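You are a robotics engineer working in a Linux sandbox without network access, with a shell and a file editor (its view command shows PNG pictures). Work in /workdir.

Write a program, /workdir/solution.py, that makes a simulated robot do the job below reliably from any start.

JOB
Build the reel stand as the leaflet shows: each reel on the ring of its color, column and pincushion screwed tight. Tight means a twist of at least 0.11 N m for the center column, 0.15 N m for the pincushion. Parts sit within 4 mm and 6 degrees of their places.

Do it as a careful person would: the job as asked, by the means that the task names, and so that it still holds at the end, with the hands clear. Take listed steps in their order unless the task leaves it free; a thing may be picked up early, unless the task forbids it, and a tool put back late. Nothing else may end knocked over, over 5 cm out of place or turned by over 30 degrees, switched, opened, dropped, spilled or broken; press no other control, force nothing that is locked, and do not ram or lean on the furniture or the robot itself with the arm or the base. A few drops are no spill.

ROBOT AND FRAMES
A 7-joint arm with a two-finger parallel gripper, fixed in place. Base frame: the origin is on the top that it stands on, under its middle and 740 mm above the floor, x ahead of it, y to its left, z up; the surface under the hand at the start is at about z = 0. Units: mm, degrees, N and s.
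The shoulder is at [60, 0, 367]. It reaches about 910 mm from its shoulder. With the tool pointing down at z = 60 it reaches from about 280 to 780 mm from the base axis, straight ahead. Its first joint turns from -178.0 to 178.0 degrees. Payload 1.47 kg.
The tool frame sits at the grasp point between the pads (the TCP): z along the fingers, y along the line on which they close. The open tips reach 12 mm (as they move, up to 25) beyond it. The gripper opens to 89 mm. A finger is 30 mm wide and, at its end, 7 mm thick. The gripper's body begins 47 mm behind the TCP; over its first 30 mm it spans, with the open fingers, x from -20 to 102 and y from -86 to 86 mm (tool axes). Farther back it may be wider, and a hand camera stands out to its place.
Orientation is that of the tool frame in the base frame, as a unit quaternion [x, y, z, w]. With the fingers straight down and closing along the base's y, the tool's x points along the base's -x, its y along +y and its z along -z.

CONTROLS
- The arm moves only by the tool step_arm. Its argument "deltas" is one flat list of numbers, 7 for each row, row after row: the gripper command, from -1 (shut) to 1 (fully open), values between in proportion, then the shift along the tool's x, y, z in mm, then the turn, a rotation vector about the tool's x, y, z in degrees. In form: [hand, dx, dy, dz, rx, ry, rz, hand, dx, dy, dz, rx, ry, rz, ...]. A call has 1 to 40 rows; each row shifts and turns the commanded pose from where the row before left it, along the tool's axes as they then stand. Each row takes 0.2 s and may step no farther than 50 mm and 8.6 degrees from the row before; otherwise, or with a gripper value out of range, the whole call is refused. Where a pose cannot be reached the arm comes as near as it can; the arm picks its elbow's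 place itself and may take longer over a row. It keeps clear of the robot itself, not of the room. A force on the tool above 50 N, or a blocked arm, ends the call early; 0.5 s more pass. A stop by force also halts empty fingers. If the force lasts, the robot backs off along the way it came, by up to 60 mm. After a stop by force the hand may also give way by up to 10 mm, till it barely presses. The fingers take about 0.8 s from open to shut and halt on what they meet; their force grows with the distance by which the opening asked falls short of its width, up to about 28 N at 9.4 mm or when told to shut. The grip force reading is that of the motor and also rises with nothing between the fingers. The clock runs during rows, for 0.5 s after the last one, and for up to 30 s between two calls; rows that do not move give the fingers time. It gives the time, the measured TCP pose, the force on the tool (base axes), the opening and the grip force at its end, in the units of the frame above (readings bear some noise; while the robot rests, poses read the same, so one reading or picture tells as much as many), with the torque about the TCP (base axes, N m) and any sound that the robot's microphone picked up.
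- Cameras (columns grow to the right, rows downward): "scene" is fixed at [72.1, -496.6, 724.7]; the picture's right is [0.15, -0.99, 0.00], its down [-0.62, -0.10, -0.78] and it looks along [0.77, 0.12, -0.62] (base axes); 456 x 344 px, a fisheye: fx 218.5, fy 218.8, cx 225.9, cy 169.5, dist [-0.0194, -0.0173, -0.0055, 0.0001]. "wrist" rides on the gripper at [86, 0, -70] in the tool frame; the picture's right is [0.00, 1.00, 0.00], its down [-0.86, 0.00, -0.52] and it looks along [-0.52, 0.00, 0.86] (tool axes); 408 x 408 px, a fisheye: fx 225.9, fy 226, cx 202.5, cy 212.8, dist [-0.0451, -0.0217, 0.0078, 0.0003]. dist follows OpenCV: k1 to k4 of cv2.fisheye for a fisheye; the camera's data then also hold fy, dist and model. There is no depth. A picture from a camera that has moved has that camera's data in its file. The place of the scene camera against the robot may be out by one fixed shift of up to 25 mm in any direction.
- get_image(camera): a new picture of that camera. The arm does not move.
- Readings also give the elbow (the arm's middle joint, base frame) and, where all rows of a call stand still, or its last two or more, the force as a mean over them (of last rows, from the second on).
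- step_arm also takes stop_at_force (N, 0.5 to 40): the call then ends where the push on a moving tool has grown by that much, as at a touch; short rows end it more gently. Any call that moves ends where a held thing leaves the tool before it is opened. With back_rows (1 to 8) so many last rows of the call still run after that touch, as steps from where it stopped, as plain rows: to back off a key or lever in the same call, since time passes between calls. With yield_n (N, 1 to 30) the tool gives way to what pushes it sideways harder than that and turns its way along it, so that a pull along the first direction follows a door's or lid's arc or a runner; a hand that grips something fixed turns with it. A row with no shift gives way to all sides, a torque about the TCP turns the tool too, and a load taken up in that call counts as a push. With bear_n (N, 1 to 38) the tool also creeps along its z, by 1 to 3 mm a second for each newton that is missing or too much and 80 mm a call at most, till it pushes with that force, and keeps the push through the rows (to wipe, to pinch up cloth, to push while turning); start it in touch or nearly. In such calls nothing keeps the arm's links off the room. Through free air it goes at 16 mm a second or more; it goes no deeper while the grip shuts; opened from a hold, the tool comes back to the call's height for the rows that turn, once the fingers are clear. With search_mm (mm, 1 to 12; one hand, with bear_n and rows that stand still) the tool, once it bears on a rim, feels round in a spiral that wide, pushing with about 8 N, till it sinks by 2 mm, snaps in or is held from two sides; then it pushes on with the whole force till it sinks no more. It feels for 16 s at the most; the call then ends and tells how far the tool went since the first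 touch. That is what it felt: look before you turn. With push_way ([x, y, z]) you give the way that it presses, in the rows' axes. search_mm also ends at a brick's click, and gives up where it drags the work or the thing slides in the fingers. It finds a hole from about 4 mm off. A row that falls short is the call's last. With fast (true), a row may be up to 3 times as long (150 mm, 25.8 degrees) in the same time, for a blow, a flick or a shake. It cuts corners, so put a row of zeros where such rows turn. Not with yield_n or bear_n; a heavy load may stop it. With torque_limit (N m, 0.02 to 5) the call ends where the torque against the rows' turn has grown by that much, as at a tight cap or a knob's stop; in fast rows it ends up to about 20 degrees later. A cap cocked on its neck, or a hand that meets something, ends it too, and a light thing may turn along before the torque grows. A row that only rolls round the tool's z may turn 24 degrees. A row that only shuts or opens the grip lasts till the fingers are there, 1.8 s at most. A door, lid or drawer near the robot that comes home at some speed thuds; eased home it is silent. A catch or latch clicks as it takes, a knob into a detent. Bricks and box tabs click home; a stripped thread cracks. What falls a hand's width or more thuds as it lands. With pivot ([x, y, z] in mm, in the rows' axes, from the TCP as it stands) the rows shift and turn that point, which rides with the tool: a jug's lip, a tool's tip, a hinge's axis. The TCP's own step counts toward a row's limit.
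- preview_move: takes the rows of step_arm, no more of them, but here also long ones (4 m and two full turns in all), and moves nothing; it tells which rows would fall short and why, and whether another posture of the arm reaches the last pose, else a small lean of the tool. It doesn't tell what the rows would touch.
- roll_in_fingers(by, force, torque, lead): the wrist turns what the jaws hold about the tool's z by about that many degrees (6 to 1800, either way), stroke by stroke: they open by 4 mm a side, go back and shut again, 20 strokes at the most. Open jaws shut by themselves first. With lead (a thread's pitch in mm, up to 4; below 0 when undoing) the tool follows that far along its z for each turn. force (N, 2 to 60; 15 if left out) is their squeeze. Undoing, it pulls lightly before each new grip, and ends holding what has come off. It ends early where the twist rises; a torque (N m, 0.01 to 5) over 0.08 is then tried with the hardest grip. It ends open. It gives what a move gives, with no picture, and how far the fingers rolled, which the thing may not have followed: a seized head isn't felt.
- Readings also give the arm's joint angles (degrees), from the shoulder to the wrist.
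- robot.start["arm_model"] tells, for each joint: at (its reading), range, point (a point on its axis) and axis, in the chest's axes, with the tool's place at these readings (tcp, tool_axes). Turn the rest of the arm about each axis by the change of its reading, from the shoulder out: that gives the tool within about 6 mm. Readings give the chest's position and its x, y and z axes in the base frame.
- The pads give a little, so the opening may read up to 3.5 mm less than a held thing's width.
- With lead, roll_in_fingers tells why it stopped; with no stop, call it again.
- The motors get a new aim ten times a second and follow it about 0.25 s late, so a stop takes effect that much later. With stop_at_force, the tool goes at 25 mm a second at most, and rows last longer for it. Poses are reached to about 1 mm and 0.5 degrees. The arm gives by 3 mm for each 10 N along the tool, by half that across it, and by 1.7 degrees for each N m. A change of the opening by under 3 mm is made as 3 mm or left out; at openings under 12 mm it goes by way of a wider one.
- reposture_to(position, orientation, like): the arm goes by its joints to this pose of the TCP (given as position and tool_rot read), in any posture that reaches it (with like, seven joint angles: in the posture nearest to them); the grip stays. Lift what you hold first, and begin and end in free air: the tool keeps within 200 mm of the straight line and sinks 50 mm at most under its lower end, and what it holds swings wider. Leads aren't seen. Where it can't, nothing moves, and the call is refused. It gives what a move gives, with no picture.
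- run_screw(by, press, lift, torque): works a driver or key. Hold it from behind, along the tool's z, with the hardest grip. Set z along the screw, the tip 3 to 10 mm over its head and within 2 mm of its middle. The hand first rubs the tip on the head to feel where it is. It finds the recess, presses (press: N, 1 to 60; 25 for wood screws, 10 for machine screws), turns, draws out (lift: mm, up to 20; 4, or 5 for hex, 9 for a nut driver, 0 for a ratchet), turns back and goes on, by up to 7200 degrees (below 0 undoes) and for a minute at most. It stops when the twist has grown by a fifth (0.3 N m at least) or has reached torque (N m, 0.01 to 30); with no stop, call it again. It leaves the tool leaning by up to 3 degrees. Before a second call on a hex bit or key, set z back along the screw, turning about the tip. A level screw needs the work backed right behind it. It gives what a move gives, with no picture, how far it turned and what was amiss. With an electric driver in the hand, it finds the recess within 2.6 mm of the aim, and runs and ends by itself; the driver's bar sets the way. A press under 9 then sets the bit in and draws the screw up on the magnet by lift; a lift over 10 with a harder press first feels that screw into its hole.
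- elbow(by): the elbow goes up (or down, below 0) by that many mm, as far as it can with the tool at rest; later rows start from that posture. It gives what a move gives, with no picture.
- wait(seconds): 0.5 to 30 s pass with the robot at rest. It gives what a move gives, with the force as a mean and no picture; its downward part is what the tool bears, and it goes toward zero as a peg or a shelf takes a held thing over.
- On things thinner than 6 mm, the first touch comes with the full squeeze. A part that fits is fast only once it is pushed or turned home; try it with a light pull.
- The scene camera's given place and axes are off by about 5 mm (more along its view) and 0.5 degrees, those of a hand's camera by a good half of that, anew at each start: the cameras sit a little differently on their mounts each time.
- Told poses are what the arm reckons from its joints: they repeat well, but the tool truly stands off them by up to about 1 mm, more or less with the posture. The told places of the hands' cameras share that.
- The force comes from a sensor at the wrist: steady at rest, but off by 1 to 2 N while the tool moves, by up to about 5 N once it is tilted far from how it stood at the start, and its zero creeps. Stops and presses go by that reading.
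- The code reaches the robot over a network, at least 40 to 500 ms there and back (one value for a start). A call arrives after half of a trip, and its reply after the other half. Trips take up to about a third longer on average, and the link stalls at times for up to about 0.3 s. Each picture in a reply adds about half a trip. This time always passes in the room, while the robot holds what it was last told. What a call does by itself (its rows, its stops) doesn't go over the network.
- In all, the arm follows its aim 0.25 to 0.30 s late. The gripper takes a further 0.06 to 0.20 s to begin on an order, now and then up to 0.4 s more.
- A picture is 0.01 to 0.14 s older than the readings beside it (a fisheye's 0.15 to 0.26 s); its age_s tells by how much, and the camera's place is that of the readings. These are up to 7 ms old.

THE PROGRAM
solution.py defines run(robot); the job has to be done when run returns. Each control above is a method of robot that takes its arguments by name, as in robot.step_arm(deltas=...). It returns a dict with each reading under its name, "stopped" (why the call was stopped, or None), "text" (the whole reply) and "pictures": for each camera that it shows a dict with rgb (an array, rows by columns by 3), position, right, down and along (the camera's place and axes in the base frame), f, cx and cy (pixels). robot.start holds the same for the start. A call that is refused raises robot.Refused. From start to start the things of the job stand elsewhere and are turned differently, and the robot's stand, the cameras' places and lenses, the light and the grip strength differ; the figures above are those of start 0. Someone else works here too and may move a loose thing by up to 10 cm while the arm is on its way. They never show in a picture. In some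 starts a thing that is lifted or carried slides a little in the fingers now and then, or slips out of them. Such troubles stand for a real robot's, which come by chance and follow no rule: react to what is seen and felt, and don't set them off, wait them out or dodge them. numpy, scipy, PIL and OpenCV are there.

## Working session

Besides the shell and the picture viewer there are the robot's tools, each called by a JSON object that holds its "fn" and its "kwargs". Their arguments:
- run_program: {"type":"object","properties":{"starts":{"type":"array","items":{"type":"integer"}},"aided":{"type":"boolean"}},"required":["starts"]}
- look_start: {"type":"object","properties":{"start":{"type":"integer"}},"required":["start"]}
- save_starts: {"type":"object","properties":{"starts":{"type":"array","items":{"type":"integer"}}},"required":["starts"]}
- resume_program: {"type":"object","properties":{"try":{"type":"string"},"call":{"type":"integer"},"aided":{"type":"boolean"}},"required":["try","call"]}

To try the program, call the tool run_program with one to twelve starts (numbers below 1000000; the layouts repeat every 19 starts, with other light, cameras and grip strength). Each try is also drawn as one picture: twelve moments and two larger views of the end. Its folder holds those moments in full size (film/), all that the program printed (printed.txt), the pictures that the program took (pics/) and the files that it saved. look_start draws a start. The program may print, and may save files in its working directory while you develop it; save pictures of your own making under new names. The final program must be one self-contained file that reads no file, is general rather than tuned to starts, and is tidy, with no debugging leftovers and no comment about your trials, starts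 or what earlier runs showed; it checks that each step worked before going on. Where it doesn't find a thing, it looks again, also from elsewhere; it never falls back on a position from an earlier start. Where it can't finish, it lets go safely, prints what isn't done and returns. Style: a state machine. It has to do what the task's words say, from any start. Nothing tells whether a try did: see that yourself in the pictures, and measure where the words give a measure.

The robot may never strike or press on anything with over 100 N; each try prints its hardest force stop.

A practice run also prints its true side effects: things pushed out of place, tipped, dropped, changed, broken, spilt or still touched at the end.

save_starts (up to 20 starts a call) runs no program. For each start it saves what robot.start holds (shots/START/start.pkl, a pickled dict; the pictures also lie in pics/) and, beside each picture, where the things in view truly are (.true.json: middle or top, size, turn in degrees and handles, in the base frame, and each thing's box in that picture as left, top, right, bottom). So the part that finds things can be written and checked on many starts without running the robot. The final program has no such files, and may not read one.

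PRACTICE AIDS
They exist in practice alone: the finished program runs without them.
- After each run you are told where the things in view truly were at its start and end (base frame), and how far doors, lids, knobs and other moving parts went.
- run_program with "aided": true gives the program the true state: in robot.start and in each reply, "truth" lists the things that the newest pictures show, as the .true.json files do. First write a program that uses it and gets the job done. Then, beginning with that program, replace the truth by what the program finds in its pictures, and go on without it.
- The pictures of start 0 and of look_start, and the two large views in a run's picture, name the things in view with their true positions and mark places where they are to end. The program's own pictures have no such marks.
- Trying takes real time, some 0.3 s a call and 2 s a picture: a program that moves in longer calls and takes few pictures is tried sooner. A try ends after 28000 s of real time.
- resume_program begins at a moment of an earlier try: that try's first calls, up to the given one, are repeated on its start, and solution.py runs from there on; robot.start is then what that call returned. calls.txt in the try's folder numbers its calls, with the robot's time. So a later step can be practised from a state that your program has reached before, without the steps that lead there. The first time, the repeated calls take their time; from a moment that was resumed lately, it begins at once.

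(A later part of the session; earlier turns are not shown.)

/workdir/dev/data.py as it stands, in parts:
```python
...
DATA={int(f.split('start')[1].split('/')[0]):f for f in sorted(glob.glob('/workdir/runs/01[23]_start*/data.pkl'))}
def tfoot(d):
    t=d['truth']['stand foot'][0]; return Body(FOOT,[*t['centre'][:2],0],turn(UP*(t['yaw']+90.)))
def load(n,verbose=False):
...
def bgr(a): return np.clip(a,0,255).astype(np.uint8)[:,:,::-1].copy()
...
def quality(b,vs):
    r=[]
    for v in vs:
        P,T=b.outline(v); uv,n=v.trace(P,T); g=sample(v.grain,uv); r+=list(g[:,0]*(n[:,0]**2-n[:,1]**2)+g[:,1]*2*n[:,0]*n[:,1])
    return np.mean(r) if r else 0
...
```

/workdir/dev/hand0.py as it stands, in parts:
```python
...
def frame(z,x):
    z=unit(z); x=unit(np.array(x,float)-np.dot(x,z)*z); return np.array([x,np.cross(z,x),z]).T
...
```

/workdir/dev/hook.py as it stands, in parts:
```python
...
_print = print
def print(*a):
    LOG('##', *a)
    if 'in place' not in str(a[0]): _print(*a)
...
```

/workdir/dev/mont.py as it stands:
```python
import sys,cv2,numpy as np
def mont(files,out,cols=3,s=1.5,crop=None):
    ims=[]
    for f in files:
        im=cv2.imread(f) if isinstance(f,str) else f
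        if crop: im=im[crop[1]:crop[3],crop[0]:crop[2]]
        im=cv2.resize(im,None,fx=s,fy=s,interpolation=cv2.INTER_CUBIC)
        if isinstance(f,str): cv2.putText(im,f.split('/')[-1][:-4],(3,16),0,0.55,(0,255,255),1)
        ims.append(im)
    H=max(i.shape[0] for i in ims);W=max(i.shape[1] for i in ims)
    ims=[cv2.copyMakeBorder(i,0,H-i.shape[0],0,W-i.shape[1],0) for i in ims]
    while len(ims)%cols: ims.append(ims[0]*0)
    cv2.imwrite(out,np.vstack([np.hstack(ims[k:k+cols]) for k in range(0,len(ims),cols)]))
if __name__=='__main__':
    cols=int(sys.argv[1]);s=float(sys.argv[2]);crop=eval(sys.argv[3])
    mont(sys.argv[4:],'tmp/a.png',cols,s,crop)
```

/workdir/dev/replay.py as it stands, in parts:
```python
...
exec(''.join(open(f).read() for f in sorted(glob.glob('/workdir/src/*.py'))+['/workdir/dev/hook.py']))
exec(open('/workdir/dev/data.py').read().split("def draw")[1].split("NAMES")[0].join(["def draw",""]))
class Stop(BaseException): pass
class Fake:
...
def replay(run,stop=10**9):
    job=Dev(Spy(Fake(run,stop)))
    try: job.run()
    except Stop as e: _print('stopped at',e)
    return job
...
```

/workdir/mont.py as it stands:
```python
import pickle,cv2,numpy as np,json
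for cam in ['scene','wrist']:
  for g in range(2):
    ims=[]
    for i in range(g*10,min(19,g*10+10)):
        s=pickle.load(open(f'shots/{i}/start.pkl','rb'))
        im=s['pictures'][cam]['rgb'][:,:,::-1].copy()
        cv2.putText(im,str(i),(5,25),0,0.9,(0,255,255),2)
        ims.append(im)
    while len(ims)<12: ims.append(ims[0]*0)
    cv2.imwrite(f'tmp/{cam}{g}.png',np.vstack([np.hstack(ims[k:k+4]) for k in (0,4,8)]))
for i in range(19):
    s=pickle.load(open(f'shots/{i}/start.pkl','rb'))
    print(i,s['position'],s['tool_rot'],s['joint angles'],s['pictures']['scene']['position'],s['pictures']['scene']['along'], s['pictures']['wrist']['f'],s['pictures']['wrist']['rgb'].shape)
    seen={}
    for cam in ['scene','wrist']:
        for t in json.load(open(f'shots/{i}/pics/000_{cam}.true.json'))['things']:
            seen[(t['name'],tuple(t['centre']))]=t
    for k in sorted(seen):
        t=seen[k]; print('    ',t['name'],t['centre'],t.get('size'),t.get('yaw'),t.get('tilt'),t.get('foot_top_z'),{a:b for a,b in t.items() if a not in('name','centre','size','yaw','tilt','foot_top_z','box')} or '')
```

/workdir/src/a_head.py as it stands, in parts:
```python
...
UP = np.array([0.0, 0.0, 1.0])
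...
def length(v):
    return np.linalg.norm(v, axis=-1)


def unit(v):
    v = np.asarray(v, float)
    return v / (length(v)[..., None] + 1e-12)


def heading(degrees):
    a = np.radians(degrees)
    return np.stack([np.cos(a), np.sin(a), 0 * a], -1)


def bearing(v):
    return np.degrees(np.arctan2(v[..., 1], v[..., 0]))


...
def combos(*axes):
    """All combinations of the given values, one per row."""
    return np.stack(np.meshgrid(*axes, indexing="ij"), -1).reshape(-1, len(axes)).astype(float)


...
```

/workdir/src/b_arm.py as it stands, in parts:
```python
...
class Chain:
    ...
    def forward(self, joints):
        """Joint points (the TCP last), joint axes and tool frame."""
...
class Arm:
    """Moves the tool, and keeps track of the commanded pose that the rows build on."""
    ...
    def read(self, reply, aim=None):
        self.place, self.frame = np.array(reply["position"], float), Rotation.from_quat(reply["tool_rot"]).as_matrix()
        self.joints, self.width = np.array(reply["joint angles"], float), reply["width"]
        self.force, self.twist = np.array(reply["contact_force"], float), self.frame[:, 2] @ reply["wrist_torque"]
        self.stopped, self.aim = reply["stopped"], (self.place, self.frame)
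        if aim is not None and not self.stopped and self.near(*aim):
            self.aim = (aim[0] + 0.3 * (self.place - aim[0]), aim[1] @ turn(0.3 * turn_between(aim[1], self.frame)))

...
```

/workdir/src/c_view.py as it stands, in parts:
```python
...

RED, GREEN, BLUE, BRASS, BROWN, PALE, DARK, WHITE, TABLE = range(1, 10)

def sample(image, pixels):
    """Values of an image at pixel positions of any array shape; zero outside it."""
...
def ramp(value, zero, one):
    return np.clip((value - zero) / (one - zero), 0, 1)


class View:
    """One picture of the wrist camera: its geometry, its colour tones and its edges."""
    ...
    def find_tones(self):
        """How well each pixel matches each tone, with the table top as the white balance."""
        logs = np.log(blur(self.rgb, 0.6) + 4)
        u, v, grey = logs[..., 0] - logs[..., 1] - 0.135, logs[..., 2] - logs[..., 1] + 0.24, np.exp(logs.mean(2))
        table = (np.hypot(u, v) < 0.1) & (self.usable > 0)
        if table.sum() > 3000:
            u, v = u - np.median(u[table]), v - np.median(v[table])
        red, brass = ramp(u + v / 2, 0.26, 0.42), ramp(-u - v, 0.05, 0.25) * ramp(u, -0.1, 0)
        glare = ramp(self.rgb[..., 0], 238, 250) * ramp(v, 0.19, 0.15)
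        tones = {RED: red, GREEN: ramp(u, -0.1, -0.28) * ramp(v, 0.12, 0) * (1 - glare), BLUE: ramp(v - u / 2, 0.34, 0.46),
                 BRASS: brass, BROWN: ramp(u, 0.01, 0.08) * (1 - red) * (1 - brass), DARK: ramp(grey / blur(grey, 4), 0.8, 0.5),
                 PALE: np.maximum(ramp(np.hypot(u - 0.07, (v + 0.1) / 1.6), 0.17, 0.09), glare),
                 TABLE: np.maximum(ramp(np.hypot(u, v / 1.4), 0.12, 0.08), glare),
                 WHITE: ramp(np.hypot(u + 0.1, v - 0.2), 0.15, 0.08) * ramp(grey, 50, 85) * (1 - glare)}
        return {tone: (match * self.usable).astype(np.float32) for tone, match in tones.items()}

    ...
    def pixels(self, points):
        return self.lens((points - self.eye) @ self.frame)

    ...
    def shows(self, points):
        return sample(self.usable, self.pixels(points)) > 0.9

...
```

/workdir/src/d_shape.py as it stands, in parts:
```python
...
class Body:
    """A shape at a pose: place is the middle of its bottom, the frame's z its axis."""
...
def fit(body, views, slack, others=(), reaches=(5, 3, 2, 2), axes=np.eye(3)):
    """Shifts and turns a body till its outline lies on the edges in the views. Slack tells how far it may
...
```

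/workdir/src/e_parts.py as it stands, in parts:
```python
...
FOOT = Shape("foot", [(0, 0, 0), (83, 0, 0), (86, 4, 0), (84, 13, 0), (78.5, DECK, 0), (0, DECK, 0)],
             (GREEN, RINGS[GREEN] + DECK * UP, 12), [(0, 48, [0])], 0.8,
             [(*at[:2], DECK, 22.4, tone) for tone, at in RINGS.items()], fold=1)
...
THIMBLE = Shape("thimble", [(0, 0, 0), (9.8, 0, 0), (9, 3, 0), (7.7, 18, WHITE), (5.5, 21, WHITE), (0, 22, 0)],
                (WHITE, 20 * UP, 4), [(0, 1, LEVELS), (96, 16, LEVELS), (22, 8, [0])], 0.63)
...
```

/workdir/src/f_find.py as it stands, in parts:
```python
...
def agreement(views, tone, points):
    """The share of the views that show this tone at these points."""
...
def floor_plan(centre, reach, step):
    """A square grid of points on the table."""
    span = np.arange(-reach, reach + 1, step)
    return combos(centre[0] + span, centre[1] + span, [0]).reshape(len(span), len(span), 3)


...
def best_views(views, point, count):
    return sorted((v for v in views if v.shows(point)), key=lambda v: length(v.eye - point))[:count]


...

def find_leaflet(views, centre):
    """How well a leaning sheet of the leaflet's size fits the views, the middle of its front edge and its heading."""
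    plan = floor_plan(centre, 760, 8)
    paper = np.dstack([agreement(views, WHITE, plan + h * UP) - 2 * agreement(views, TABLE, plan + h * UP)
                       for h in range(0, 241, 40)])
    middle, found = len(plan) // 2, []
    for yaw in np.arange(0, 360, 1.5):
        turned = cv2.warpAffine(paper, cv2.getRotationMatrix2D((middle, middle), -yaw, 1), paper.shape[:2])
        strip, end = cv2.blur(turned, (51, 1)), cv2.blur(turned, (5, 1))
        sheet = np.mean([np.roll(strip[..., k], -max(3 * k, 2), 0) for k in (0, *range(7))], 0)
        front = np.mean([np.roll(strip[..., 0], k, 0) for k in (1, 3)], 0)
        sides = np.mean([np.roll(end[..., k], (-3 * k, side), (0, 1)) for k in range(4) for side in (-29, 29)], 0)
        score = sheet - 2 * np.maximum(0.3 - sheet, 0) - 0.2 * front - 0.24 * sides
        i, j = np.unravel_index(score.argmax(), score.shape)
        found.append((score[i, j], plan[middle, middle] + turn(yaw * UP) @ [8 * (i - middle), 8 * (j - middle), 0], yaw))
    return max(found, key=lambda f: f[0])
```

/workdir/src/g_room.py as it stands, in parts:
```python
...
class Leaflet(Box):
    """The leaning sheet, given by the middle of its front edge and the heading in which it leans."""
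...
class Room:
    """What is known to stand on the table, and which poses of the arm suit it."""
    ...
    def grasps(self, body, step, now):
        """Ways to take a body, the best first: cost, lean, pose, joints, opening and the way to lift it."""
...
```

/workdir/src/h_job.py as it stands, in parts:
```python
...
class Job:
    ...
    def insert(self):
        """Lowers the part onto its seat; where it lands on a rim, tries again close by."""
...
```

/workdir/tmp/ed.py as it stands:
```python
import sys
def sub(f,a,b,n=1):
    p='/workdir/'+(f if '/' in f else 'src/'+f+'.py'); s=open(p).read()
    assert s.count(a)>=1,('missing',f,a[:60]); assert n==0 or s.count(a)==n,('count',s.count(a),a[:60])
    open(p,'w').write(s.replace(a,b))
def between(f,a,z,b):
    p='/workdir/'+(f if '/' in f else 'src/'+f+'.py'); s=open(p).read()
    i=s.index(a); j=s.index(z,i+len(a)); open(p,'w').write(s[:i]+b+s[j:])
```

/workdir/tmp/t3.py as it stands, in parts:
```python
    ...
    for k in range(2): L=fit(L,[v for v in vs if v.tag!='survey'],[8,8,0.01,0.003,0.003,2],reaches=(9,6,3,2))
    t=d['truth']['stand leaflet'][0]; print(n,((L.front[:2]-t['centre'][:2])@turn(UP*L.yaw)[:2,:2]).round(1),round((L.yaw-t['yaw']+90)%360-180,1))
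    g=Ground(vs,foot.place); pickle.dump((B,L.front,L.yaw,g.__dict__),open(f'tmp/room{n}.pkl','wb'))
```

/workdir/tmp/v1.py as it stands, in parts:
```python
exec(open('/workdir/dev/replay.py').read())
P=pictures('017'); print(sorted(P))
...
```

View /workdir/tmp/a.png

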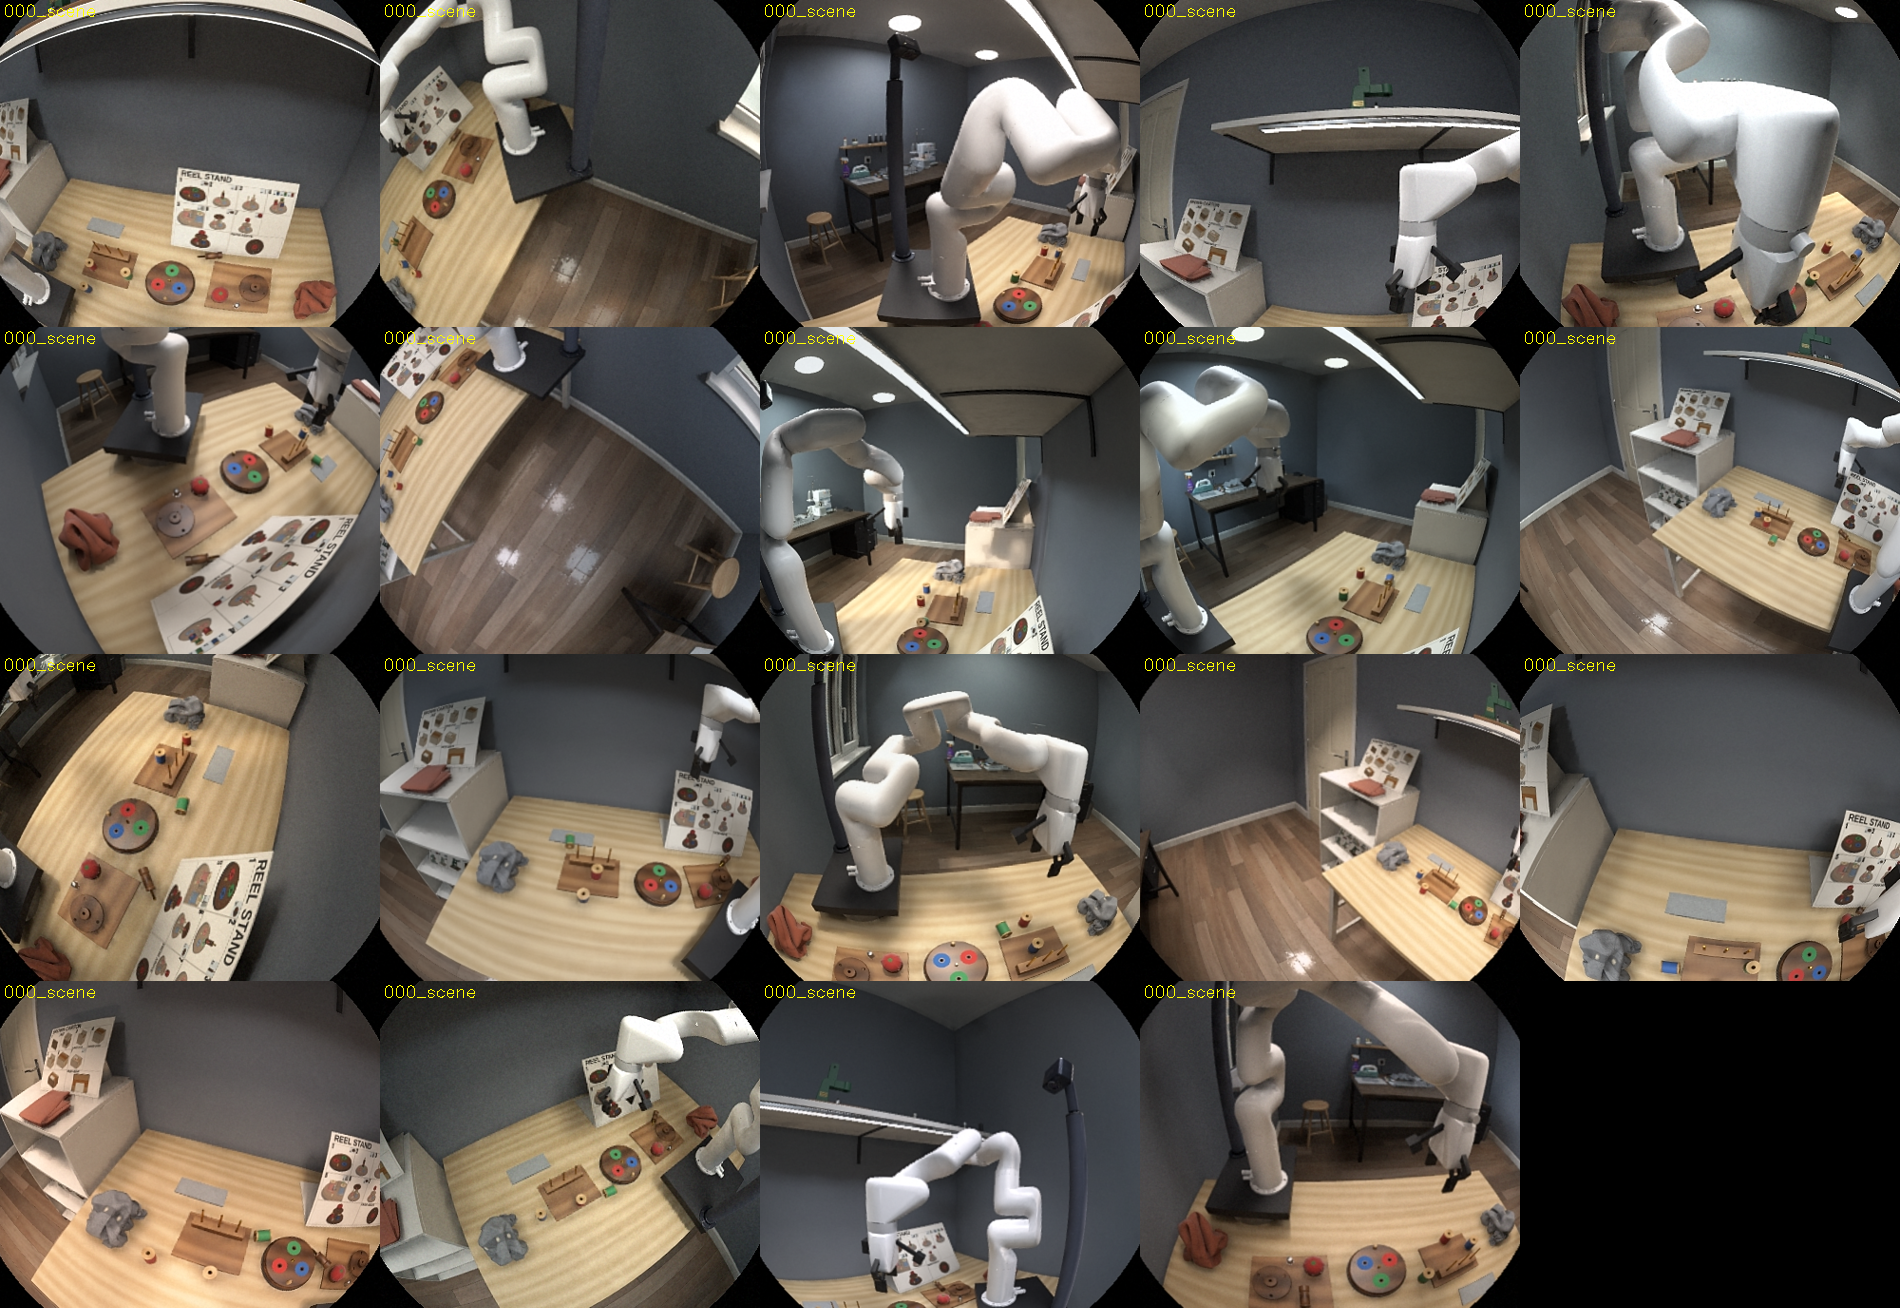

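```bash
cd /workdir; export OMP_NUM_THREADS=1 OPENBLAS_NUM_THREADS=1; mv mont.py tmp/oldmont.py; cat > tmp/v2.py <<'E'
exec(open('/workdir/dev/data.py').read())
def tleaf(t):
    yaw=t['yaw']+90; return Leaflet(np.array([*t['centre'][:2],0])-96.5*heading(yaw),yaw)
sets={}
for n in DATA:
    d=load(n)
    if 'stand leaflet' in d['truth']: sets[n]=([v for v in d['views'] if v.tag=='high'],tleaf(d['truth']['stand leaflet'][0]),tfoot(d))
st,rec=pickle.load(open('runs/018_start0/rec.pkl','rb'))
pics=[r for n,r in rec if not isinstance(r,str) and r.get('pictures')]
tr={t['name']:t for r in pics for t in r['truth']}
vs=[View(dict(r['pictures']['wrist'],rgb=cv2.imdecode(r['pictures']['wrist']['rgb'],1)),88.8,np.zeros(6)) for r in pics[:6]]
print(tr.keys())
sets[0]=(vs,tleaf(tr['stand leaflet']) if 'stand leaflet' in tr else Leaflet(np.array([440,-600,0.]),0),Body(FOOT,[280,-420,0]))
pickle.dump(sets,open('tmp/leafsets.pkl','wb'))
for n,(vs,L,F) in sets.items():
    pts=L.middle+(combos([-8],np.arange(-190,191,10),np.arange(-140,141,10)))@L.frame.T
    wall=F.place+combos([400],np.arange(50,400,10),np.arange(20,200,10))@F.frame.T
    out=[]
    for v in vs:
        tab=np.median(v.rgb[v.tones[TABLE]>0.9],0)
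        def col(p):
            k=v.shows(p)
            if k.sum()<100: return None
            c=sample(v.rgb,v.pixels(p[k])); c=c[np.argsort(c.sum(1))[len(c)*6//10:len(c)*8//10]].mean(0); return c.round().astype(int).tolist()
        if col(pts): out.append(f'T{tab.astype(int).tolist()} P{col(pts)} W{col(wall)}'.replace(' ','').replace('P',' P').replace('W',' W'))
    print(n,((L.front-F.place)@F.frame)[:2].round(),round((L.yaw-bearing(F.frame[:,0])+180)%360-180),' | '.join(out[:3]))
# shelf
p=pickle.load(open('shots/3/start.pkl','rb'))['pictures']['scene']
R=np.array([p[k] for k in ('right','down','along')]).T
for px in ((104,127),(300,112),(160,152),(300,150)):
    u=cv2.fisheye.undistortPoints(np.array([[px]],float),np.array([[p['f'],0,p['cx']],[0,p['fy'],p['cy']],[0,0,1]]),np.array(p['dist']))[0,0]
    print(px,R@unit([*u,1]),p['position'])
E
python3 tmp/v2.py
```

```text
dict_keys(['brass rod', 'cotton reel', 'top plate', 'thimble', 'center column', 'pincushion', 'stand foot', 'reel board', 'small neck band', 'stand leaflet', 'grey cardigan', 'top parts board'])
40 [ 172. -251.] 4 T[208,175,135] P[225,211,195] W[109,104,104] | T[179,151,116] P[190,178,164] WNone | T[193,161,124] P[194,182,169] W[106,102,101]
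50 [ 173. -264.] 4 T[190,163,122] P[180,171,158] W[101,100,99] | T[177,152,114] P[161,153,141] WNone | T[186,159,119] P[183,174,160] W[88,88,87]
39 [ 172. -268.] -1 T[169,150,120] P[175,171,166] W[87,89,94] | T[161,142,114] P[142,139,135] WNone | T[173,153,122] P[155,151,147] W[75,77,82]
41 [ 182. -169.] -5 T[185,163,127] P[173,169,159] W[81,83,85] | T[184,163,127] P[178,173,164] WNone | T[171,151,117] P[183,179,169] W[86,88,89]
42 [ 163. -205.] 0 T[187,167,135] P[181,181,176] W[101,104,107] | T[217,195,158] P[199,198,191] WNone | T[221,200,162] P[202,201,196] W[107,111,116]
43 [ 173. -248.] 0 T[180,147,107] P[175,159,143] W[97,92,89] | T[161,132,96] P[153,139,124] WNone | T[184,152,111] P[184,166,150] W[87,83,81]
45 [ 167. -470.] 9 T[183,158,119] P[114,97,71] W[84,84,83] | T[170,147,110] P[124,115,102] WNone
47 [ 183. -269.] -2 T[173,152,120] P[163,158,150] W[92,93,95] | T[190,168,134] P[195,189,180] WNone | T[189,166,132] P[169,163,155] W[93,95,98]
49 [ 166. -267.] -2 T[230,202,165] P[226,220,216] W[126,128,135] | T[238,211,174] P[219,214,210] WNone | T[252,223,182] P[235,229,224] W[124,127,134]
51 [ 147. -263.] 3 T[193,168,127] P[178,171,157] W[94,95,93] | T[171,150,113] P[162,156,143] WNone | T[195,170,130] P[210,202,185] W[97,98,95]
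52 [ 179. -231.] -4 T[214,182,139] P[209,194,180] W[112,109,110] | T[164,139,104] P[160,149,138] WNone | T[186,157,119] P[191,177,164] W[95,92,92]
53 [ 163. -250.] 7 T[192,165,125] P[192,181,165] W[96,95,92] | T[196,168,127] P[187,176,162] WNone | T[190,163,123] P[211,199,182] W[103,101,99]
55 [ 172. -272.] 3 T[178,158,120] P[200,195,181] W[90,92,92] | T[162,144,109] P[165,161,150] WNone | T[150,132,99] P[173,169,157] W[86,88,88]
57 [ 145. -181.] -2 T[193,167,126] P[195,187,174] W[84,84,84] | T[156,134,101] P[177,169,157] WNone | T[156,134,101] P[198,189,176] W[80,80,80]
0 [ 145. -181.] -2 T[200,166,123] P[251,234,213] WNone | T[208,173,129] P[237,219,198] W[97,91,87] | T[230,190,142] P[255,254,242] W[114,109,105]
(104, 127) [0.96 0.   0.29] [243.5 484.3 586.4]
(300, 112) [ 0.54 -0.75  0.37] [243.5 484.3 586.4]
(160, 152) [ 0.94 -0.27  0.21] [243.5 484.3 586.4]
(300, 150) [ 0.58 -0.79  0.21] [243.5 484.3 586.4]
```

```bash
cd /workdir; export OMP_NUM_THREADS=1 OPENBLAS_NUM_THREADS=1; cat > tmp/v2.py <<'E'
exec(open('/workdir/dev/replay.py').read())
_plan=Room.plan
def plan(self,body,step,now):
    r=_plan(self,body,step,now)
    if body.shape is THIMBLE:
        g=r[0]; _print('plan',g.cost,g.lean,g.place,g.frame[:,2],g.joints,r[1:])
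        for g in self.grasps(body,step,now)[:12]: _print('  ',round(g.cost,2),g.lean,g.place,g.frame[:,2],g.joints,g.opening)
        pickle.dump((self,body,step,now),open('tmp/thimble.pkl','wb'))
    return r
Room.plan=plan
_sw=Arm.swing
def swing(self,p):
    if self.robot.n>660: _print('swing',self.joints,p, self.chain.forward(p)[0][:,7])
    _sw(self,p)
Arm.swing=swing
job=replay('018_start35',675)
f=Fake('018_start35'); n=0
for name,r in f.rec:
    n+=not isinstance(r,str)
    if 666<n<678: _print(n,name,r if isinstance(r,str) else (r.get('position'),r.get('joint angles'),[l for l in r['text'].split('\n') if 'short' in l or 'reach' in l]))
E
time python3 tmp/v2.py
```

```text
swing [ 12.3  -6.9  -3.3 161.6   4.   44.9   6. ] [[ 31.7 -10.    2.1 165.2 -12.2  43.5 -16.1]] [[248.9  95.4 129.4]]
swing [ 31.   -9.9   3.  165.1 -12.   43.7 -16. ] [[-13.8 -18.1  -0.  173.1  22.   41.3  27.6]] [[248.9  -5.7 129.4]]
plan 3.0467414129387067 0.0 [219.9  44.8  38. ] [ 0.  0. -1.] [-33.3  38.7  59.8 176.   64.3 -36.9  29.2] (0, array([-0., -0.,  0.]))
   3.03 0.0 [219.9  44.8  34.9] [ 0.  0. -1.] [-32.   39.2  57.8 176.   62.2 -37.2  30.7] 32.9
   3.05 0.0 [219.9  44.8  38. ] [ 0.  0. -1.] [-33.3  38.7  59.8 176.   64.3 -36.9  29.2] 32.9
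   3.37 0.0 [219.9  44.8  38. ] [ 0.  0. -1.] [-33.3  38.7  59.8 176.   64.3 -36.9  19.2] 32.9
   3.42 0.0 [219.9  44.8  38. ] [ 0.  0. -1.] [-33.3  38.7  59.8 176.   64.3 -36.8  79.3] 32.9
   3.46 0.0 [219.9  44.8  34.9] [ 0.  0. -1.] [-32.   39.2  57.8 176.   62.2 -37.2  80.7] 32.9
   3.5 -15.0 [219.9  44.8  38. ] [-0.1  0.2 -1. ] [  7.6  12.8  11.1 170.1  86.4  12.2  -9.9] 32.9
   3.57 0.0 [219.9  44.8  34.9] [ 0.  0. -1.] [-32.   39.2  57.8 176.   62.2 -37.2  20.7] 32.9
   3.58 -15.0 [219.9  44.8  38. ] [-0.2  0.2 -1. ] [  5.5  12.7  13.5 170.7  75.7  11.2  -8.8] 32.9
   3.59 -30.0 [219.9  44.8  39.1] [-0.3  0.4 -0.9] [-12.9  15.4  11.  167.2  56.7  26.3  -0.7] 32.9
   3.63 0.0 [219.9  44.8  38. ] [ 0.  0. -1.] [-33.3  38.7  59.8 176.   64.3 -36.9  39.3] 32.9
   3.65 0.0 [219.9  44.8  38. ] [ 0.  0. -1.] [-33.3  38.7  59.8 176.   64.3 -36.8 -90.7] 32.9
   3.67 0.0 [219.9  44.8  34.9] [ 0.  0. -1.] [-32.   39.2  57.8 176.   62.2 -37.2 -89.3] 32.9
swing [-17.8 -46.7  -0.5 157.9  12.9  84.   39. ] [[-36.9 -60.   24.9 160.5  29.9  83.1  34.8]
 [-81.7  56.3 137.2 152.8 144.6 -77.6 -31.9]] [[273.5  16.1 303. ]
 [219.9  44.8 303. ]]
thimble: the arm does not reach its goal
stopped at 675 step_arm
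667 get_image (None, None, [])
668 step_arm ([249.1, -5.7, 129.5], [-13.5, -18.0, -0.5, 173.0, 21.7, 41.3, 27.7], [])
669 step_arm ([249.1, -5.7, 129.5], [-13.5, -18.0, -0.5, 173.0, 21.7, 41.3, 27.7], [])
670 step_arm ([248.6, -5.5, 302.4], [-17.8, -46.7, -0.5, 157.9, 12.9, 84.0, 39.0], [])
670 reposture_to it found no way there; nothing moved
671 step_arm ([273.2, 16.1, 303.4], [-15.9, -55.3, 9.0, 161.9, 16.7, 76.1, 49.7], [])
671 reposture_to it found no way there; nothing moved
672 step_arm ([220.0, 44.6, 303.2], [-10.3, -74.6, 19.0, 166.6, 18.2, 87.3, 62.1], [])
673 step_arm ([220.7, 45.6, 156.2], [62.2, -115.7, -82.9, 181.1, -82.3, 115.5, 131.5], ['out of reach, approached as far as the arm can: row 5 (row 5: joint 2, 4 at its end (1 is at the shoulder); short by 23.0 mm and 0.0 degrees)'])
674 step_arm ([220.7, 45.4, 154.9], [61.8, -115.5, -83.3, 181.2, -82.8, 115.4, 131.2], ['out of reach, approached as far as the arm can: row 1 (row 1: joint 2, 4 at its end (1 is at the shoulder); short by 22.0 mm and 0.0 degrees)'])
675 step_arm ([221.1, 44.6, 152.8], [61.0, -115.2, -84.3, 181.3, -83.6, 115.0, 130.6], ['out of reach, approached as far as the arm can: row 1 (row 1: joint 2, 4 at its end (1 is at the shoulder); short by 20.0 mm and 0.0 degrees)'])
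676 step_arm ([221.2, 44.6, 152.9], [61.0, -115.2, -84.3, 181.3, -83.7, 115.0, 130.6], [])
677 step_arm ([221.2, 44.6, 152.9], [61.0, -115.2, -84.3, 181.3, -83.7, 115.0, 130.6], [])
real	1m0.203s
user	0m58.109s
sys	0m0.966s
```

```bash
cd /workdir; export OMP_NUM_THREADS=1 OPENBLAS_NUM_THREADS=1; cat > tmp/v2.py <<'E'
exec(open('/workdir/dev/replay.py').read())
f=Fake('018_start35'); n=0
for k,(name,r) in enumerate(f.rec):
    n+=not isinstance(r,str)
    if isinstance(r,str) and n<660:
        for name,r in f.rec[k-2:k+4]: _print(n,name,r if isinstance(r,str) else (r.get('position'),r.get('joint angles')))
_print(f.start['arm_model']['range'])
E
python3 tmp/v2.py; sed -n 1,3p runs/018_start35/calls.txt; python3 - <<'E'
import sys; sys.path.insert(0,'/workdir/dev')
from mont import mont
import glob
fs=[glob.glob(f'/workdir/shots/{k}/pics/*scene.png')[0] for k in (2,4,12,1)]
mont(fs,'/workdir/tmp/a.png',4,1.2,(30,0,430,344))
E
```

```text
406 get_image (None, None)
406 step_arm ([102.6, 414.7, 224.0], [31.5, 1.3, 31.5, 164.6, -47.8, -34.0, 14.0])
406 reposture_to it found no way there; nothing moved
406 step_arm ([66.5, 430.8, 224.0], [-18.8, 33.0, 89.0, 162.0, -20.2, -10.2, 142.8])
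406 step_arm ([66.7, 430.3, 132.8], [13.5, 40.6, 54.1, 159.1, -17.5, -27.8, 131.2])
406 step_arm ([65.5, 430.4, 83.6], [22.1, 50.5, 44.5, 155.3, -15.8, -34.2, 123.8])
[[-175.0, 175.0], [-116.0, 118.0], [-175.0, 175.0], [-3.0, 181.0], [-175.0, 175.0], [-95.0, 178.0], [-175.0, 175.0]]
1 1.2 s step_arm
2 2.1 s step_arm
3 2.2 s get_image
```

View /workdir/tmp/a.png

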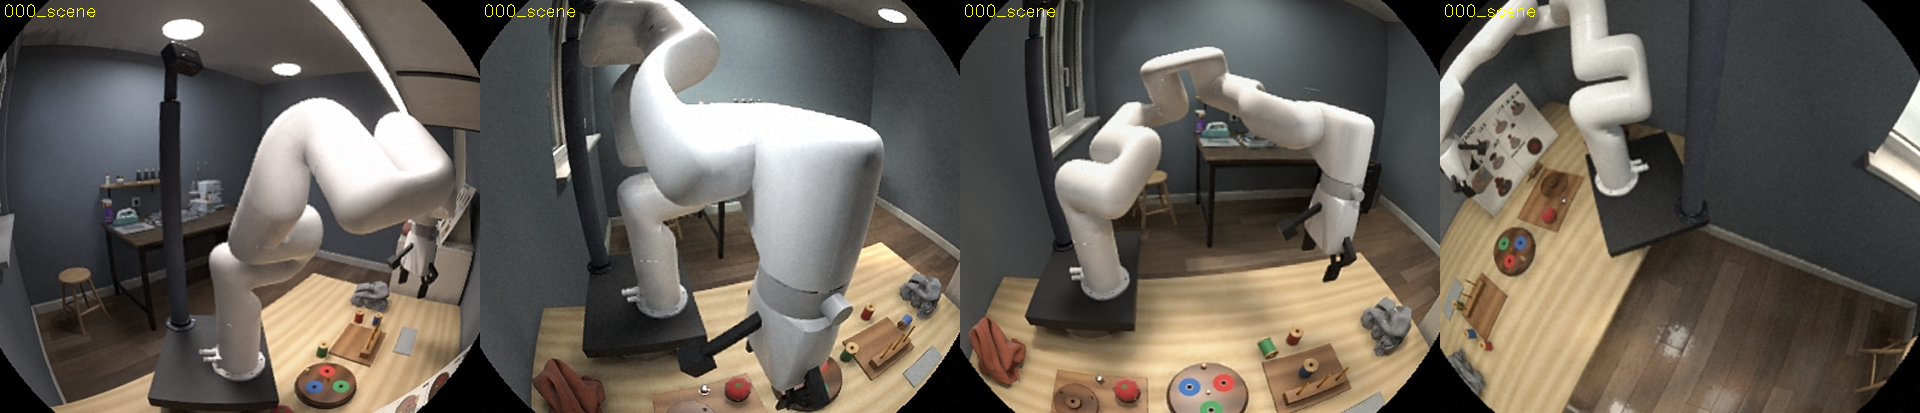

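```bash
cd /workdir; export OMP_NUM_THREADS=1 OPENBLAS_NUM_THREADS=1; cat tmp/t4.py; cat > tmp/e2.py <<'E'
from ed import *
sub('c_view','DARK, WHITE, TABLE = range(1, 10)','DARK, WHITE, TABLE, PAPER = range(1, 11)')
sub('c_view','''        if table.sum() > 3000:
            u, v = u - np.median(u[table]), v - np.median(v[table])
''','''        blue = logs[..., 2] - np.log(130)
        if table.sum() > 3000:
            u, v, blue = (layer - np.median(layer[table]) for layer in (u, v, blue))
''')
sub('c_view','''                 TABLE: np.maximum(ramp(np.hypot(u, v / 1.4), 0.12, 0.08), glare),
''','''                 TABLE: np.maximum(ramp(np.hypot(u, v / 1.4), 0.12, 0.08), glare),
                 PAPER: np.maximum(ramp(np.hypot(u + 0.1, v - 0.2), 0.15, 0.1), ramp(self.rgb[..., 2], 220, 235)) * ramp(blue, -0.12, 0),
''')
between('f_find','def find_leaflet','    middle, found','''def find_leaflet(views, centre):
    """How well a leaning sheet of the leaflet's size fits the views, the middle of its front edge and its heading."""
    plan = floor_plan(centre, 760, 8)
    paper = np.dstack([1.5 * agreement(views, PAPER, plan + h * UP) - agreement(views, TABLE, plan + h * UP)
                       for h in range(0, 241, 40)])
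''')
E
cd tmp; python3 e2.py; cd ..; cat > tmp/t5.py <<'E'
exec(open('/workdir/dev/data.py').read())
sets=pickle.load(open('tmp/leafsets.pkl','rb'))
ims=[]
for n,(vs,L,F) in sets.items():
    for v in vs: v.tones=v.find_tones()
    out=[]
    for k in range(3,len(vs)+1):
        s,f,y=find_leaflet(vs[:k],F.place)
        l=Leaflet(f,y)
        for _ in range(2): l=fit(l,vs[:k],[8,8,.01,.003,.003,2],reaches=(9,6,3,2))
        out.append(f'{s:.2f} d{length(f-L.front):.0f}/{length(l.front-L.front):.0f} e{quality(l,vs[:k]):.2f} v{len(best_views(vs[:k],f,9))}')
    print(n,' | '.join(out))
    if n in (0,49): ims+=[bgr(np.dstack([v.tones[PAPER]*255,v.tones[TABLE]*155,v.rgb[...,2]])) for v in vs[:5]]
mont(ims,'tmp/a.png',5,.7)
E
python3 tmp/t5.py
```

```text
import sys; sys.path.insert(0,'dev')
from data import *
chain=Chain(pickle.load(open('shots/0/start.pkl','rb'))['arm_model']); now=np.array([0,0,0,130,0,50,0.])
shapes={s.name:s for s in [FOOT,ROD,COLUMN,PLATE,CUSHION,THIMBLE,*REELS.values()]}
for n in [int(a) for a in sys.argv[1:]] or DATA:
    B,p,yaw,spots=pickle.load(open(f'tmp/room{n}.pkl','rb')); B=[Body(shapes[a],b,c) for a,b,c in B]
    room=Room(chain); room.stand=Stand(B[:1]); room.loose=B[1:]; room.ground=Ground.__new__(Ground); room.ground.__dict__=spots
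    a=Leaflet(p,yaw); room.screens.append(a); room.fixtures.append(a.behind); line=f'{n}'; t0=time.time()
    for st in leaflet_steps():
        body=[b for b in room.loose if b.shape is st.shape][0]; line+=' | '+st.name[:3]
        for again in range(3):
            G=room.grasps(body,st,now); res=None
            for kind,lim in (('fit',st.lean),('stand',50),('shift',90)):
                seen=set()
                for g in G:
                    if abs(g.lean)>lim or (g.lean,round(g.held.place[2]/3)) in seen or room.way_out(g,body) is None: continue
                    seen.add((g.lean,round(g.held.place[2]/3)))
                    goals=room.seats(st) if kind=='fit' else room.berths(Body(st.shape,np.zeros(3)) if kind=='stand' else g.held.carried(g.place,g.frame),body.middle,body)
                    res=room.placings(g.held,st.width,goals,now,body)
                    if res: break
                if res: break
            if not res: line+=f' NONE({len(G)})'; break
            line+=f' {kind}{g.lean:.0f}/{g.cost:.1f}/J4={res[3][3]:.0f}' if kind!='fit' or g.lean or g.cost>1.5 or res[3][3]>168 else ''
            room.loose.remove(body)
            if kind=='fit': room.stand=Stand(room.stand.parts+[res[0].moved((st.home-st.rest)*UP)]); break
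            body=res[0]; room.loose.append(body)
    print(line,round(time.time()-t0),flush=True)
40 1.00 d14/1 e0.79 v2
50 0.97 d11/1 e0.85 v3
39 0.95 d8/2 e0.87 v3
41 1.08 d8/1 e0.89 v3
42 1.07 d4/2 e0.81 v3
43 0.90 d10/1 e0.80 v3
45 1.02 d258/254 e0.86 v3
47 1.02 d7/2 e0.90 v3
49 0.97 d16/13 e0.86 v3
51 1.00 d8/1 e0.82 v2
52 0.98 d10/1 e0.82 v2
53 1.02 d10/1 e0.80 v2
55 0.99 d10/1 e0.88 v2
57 1.15 d5/3 e0.81 v3
0 0.67 d13/5 e0.80 v2 | 0.85 d13/5 e0.82 v3 | 0.90 d13/4 e0.84 v4 | 0.90 d13/4 e0.84 v5
```

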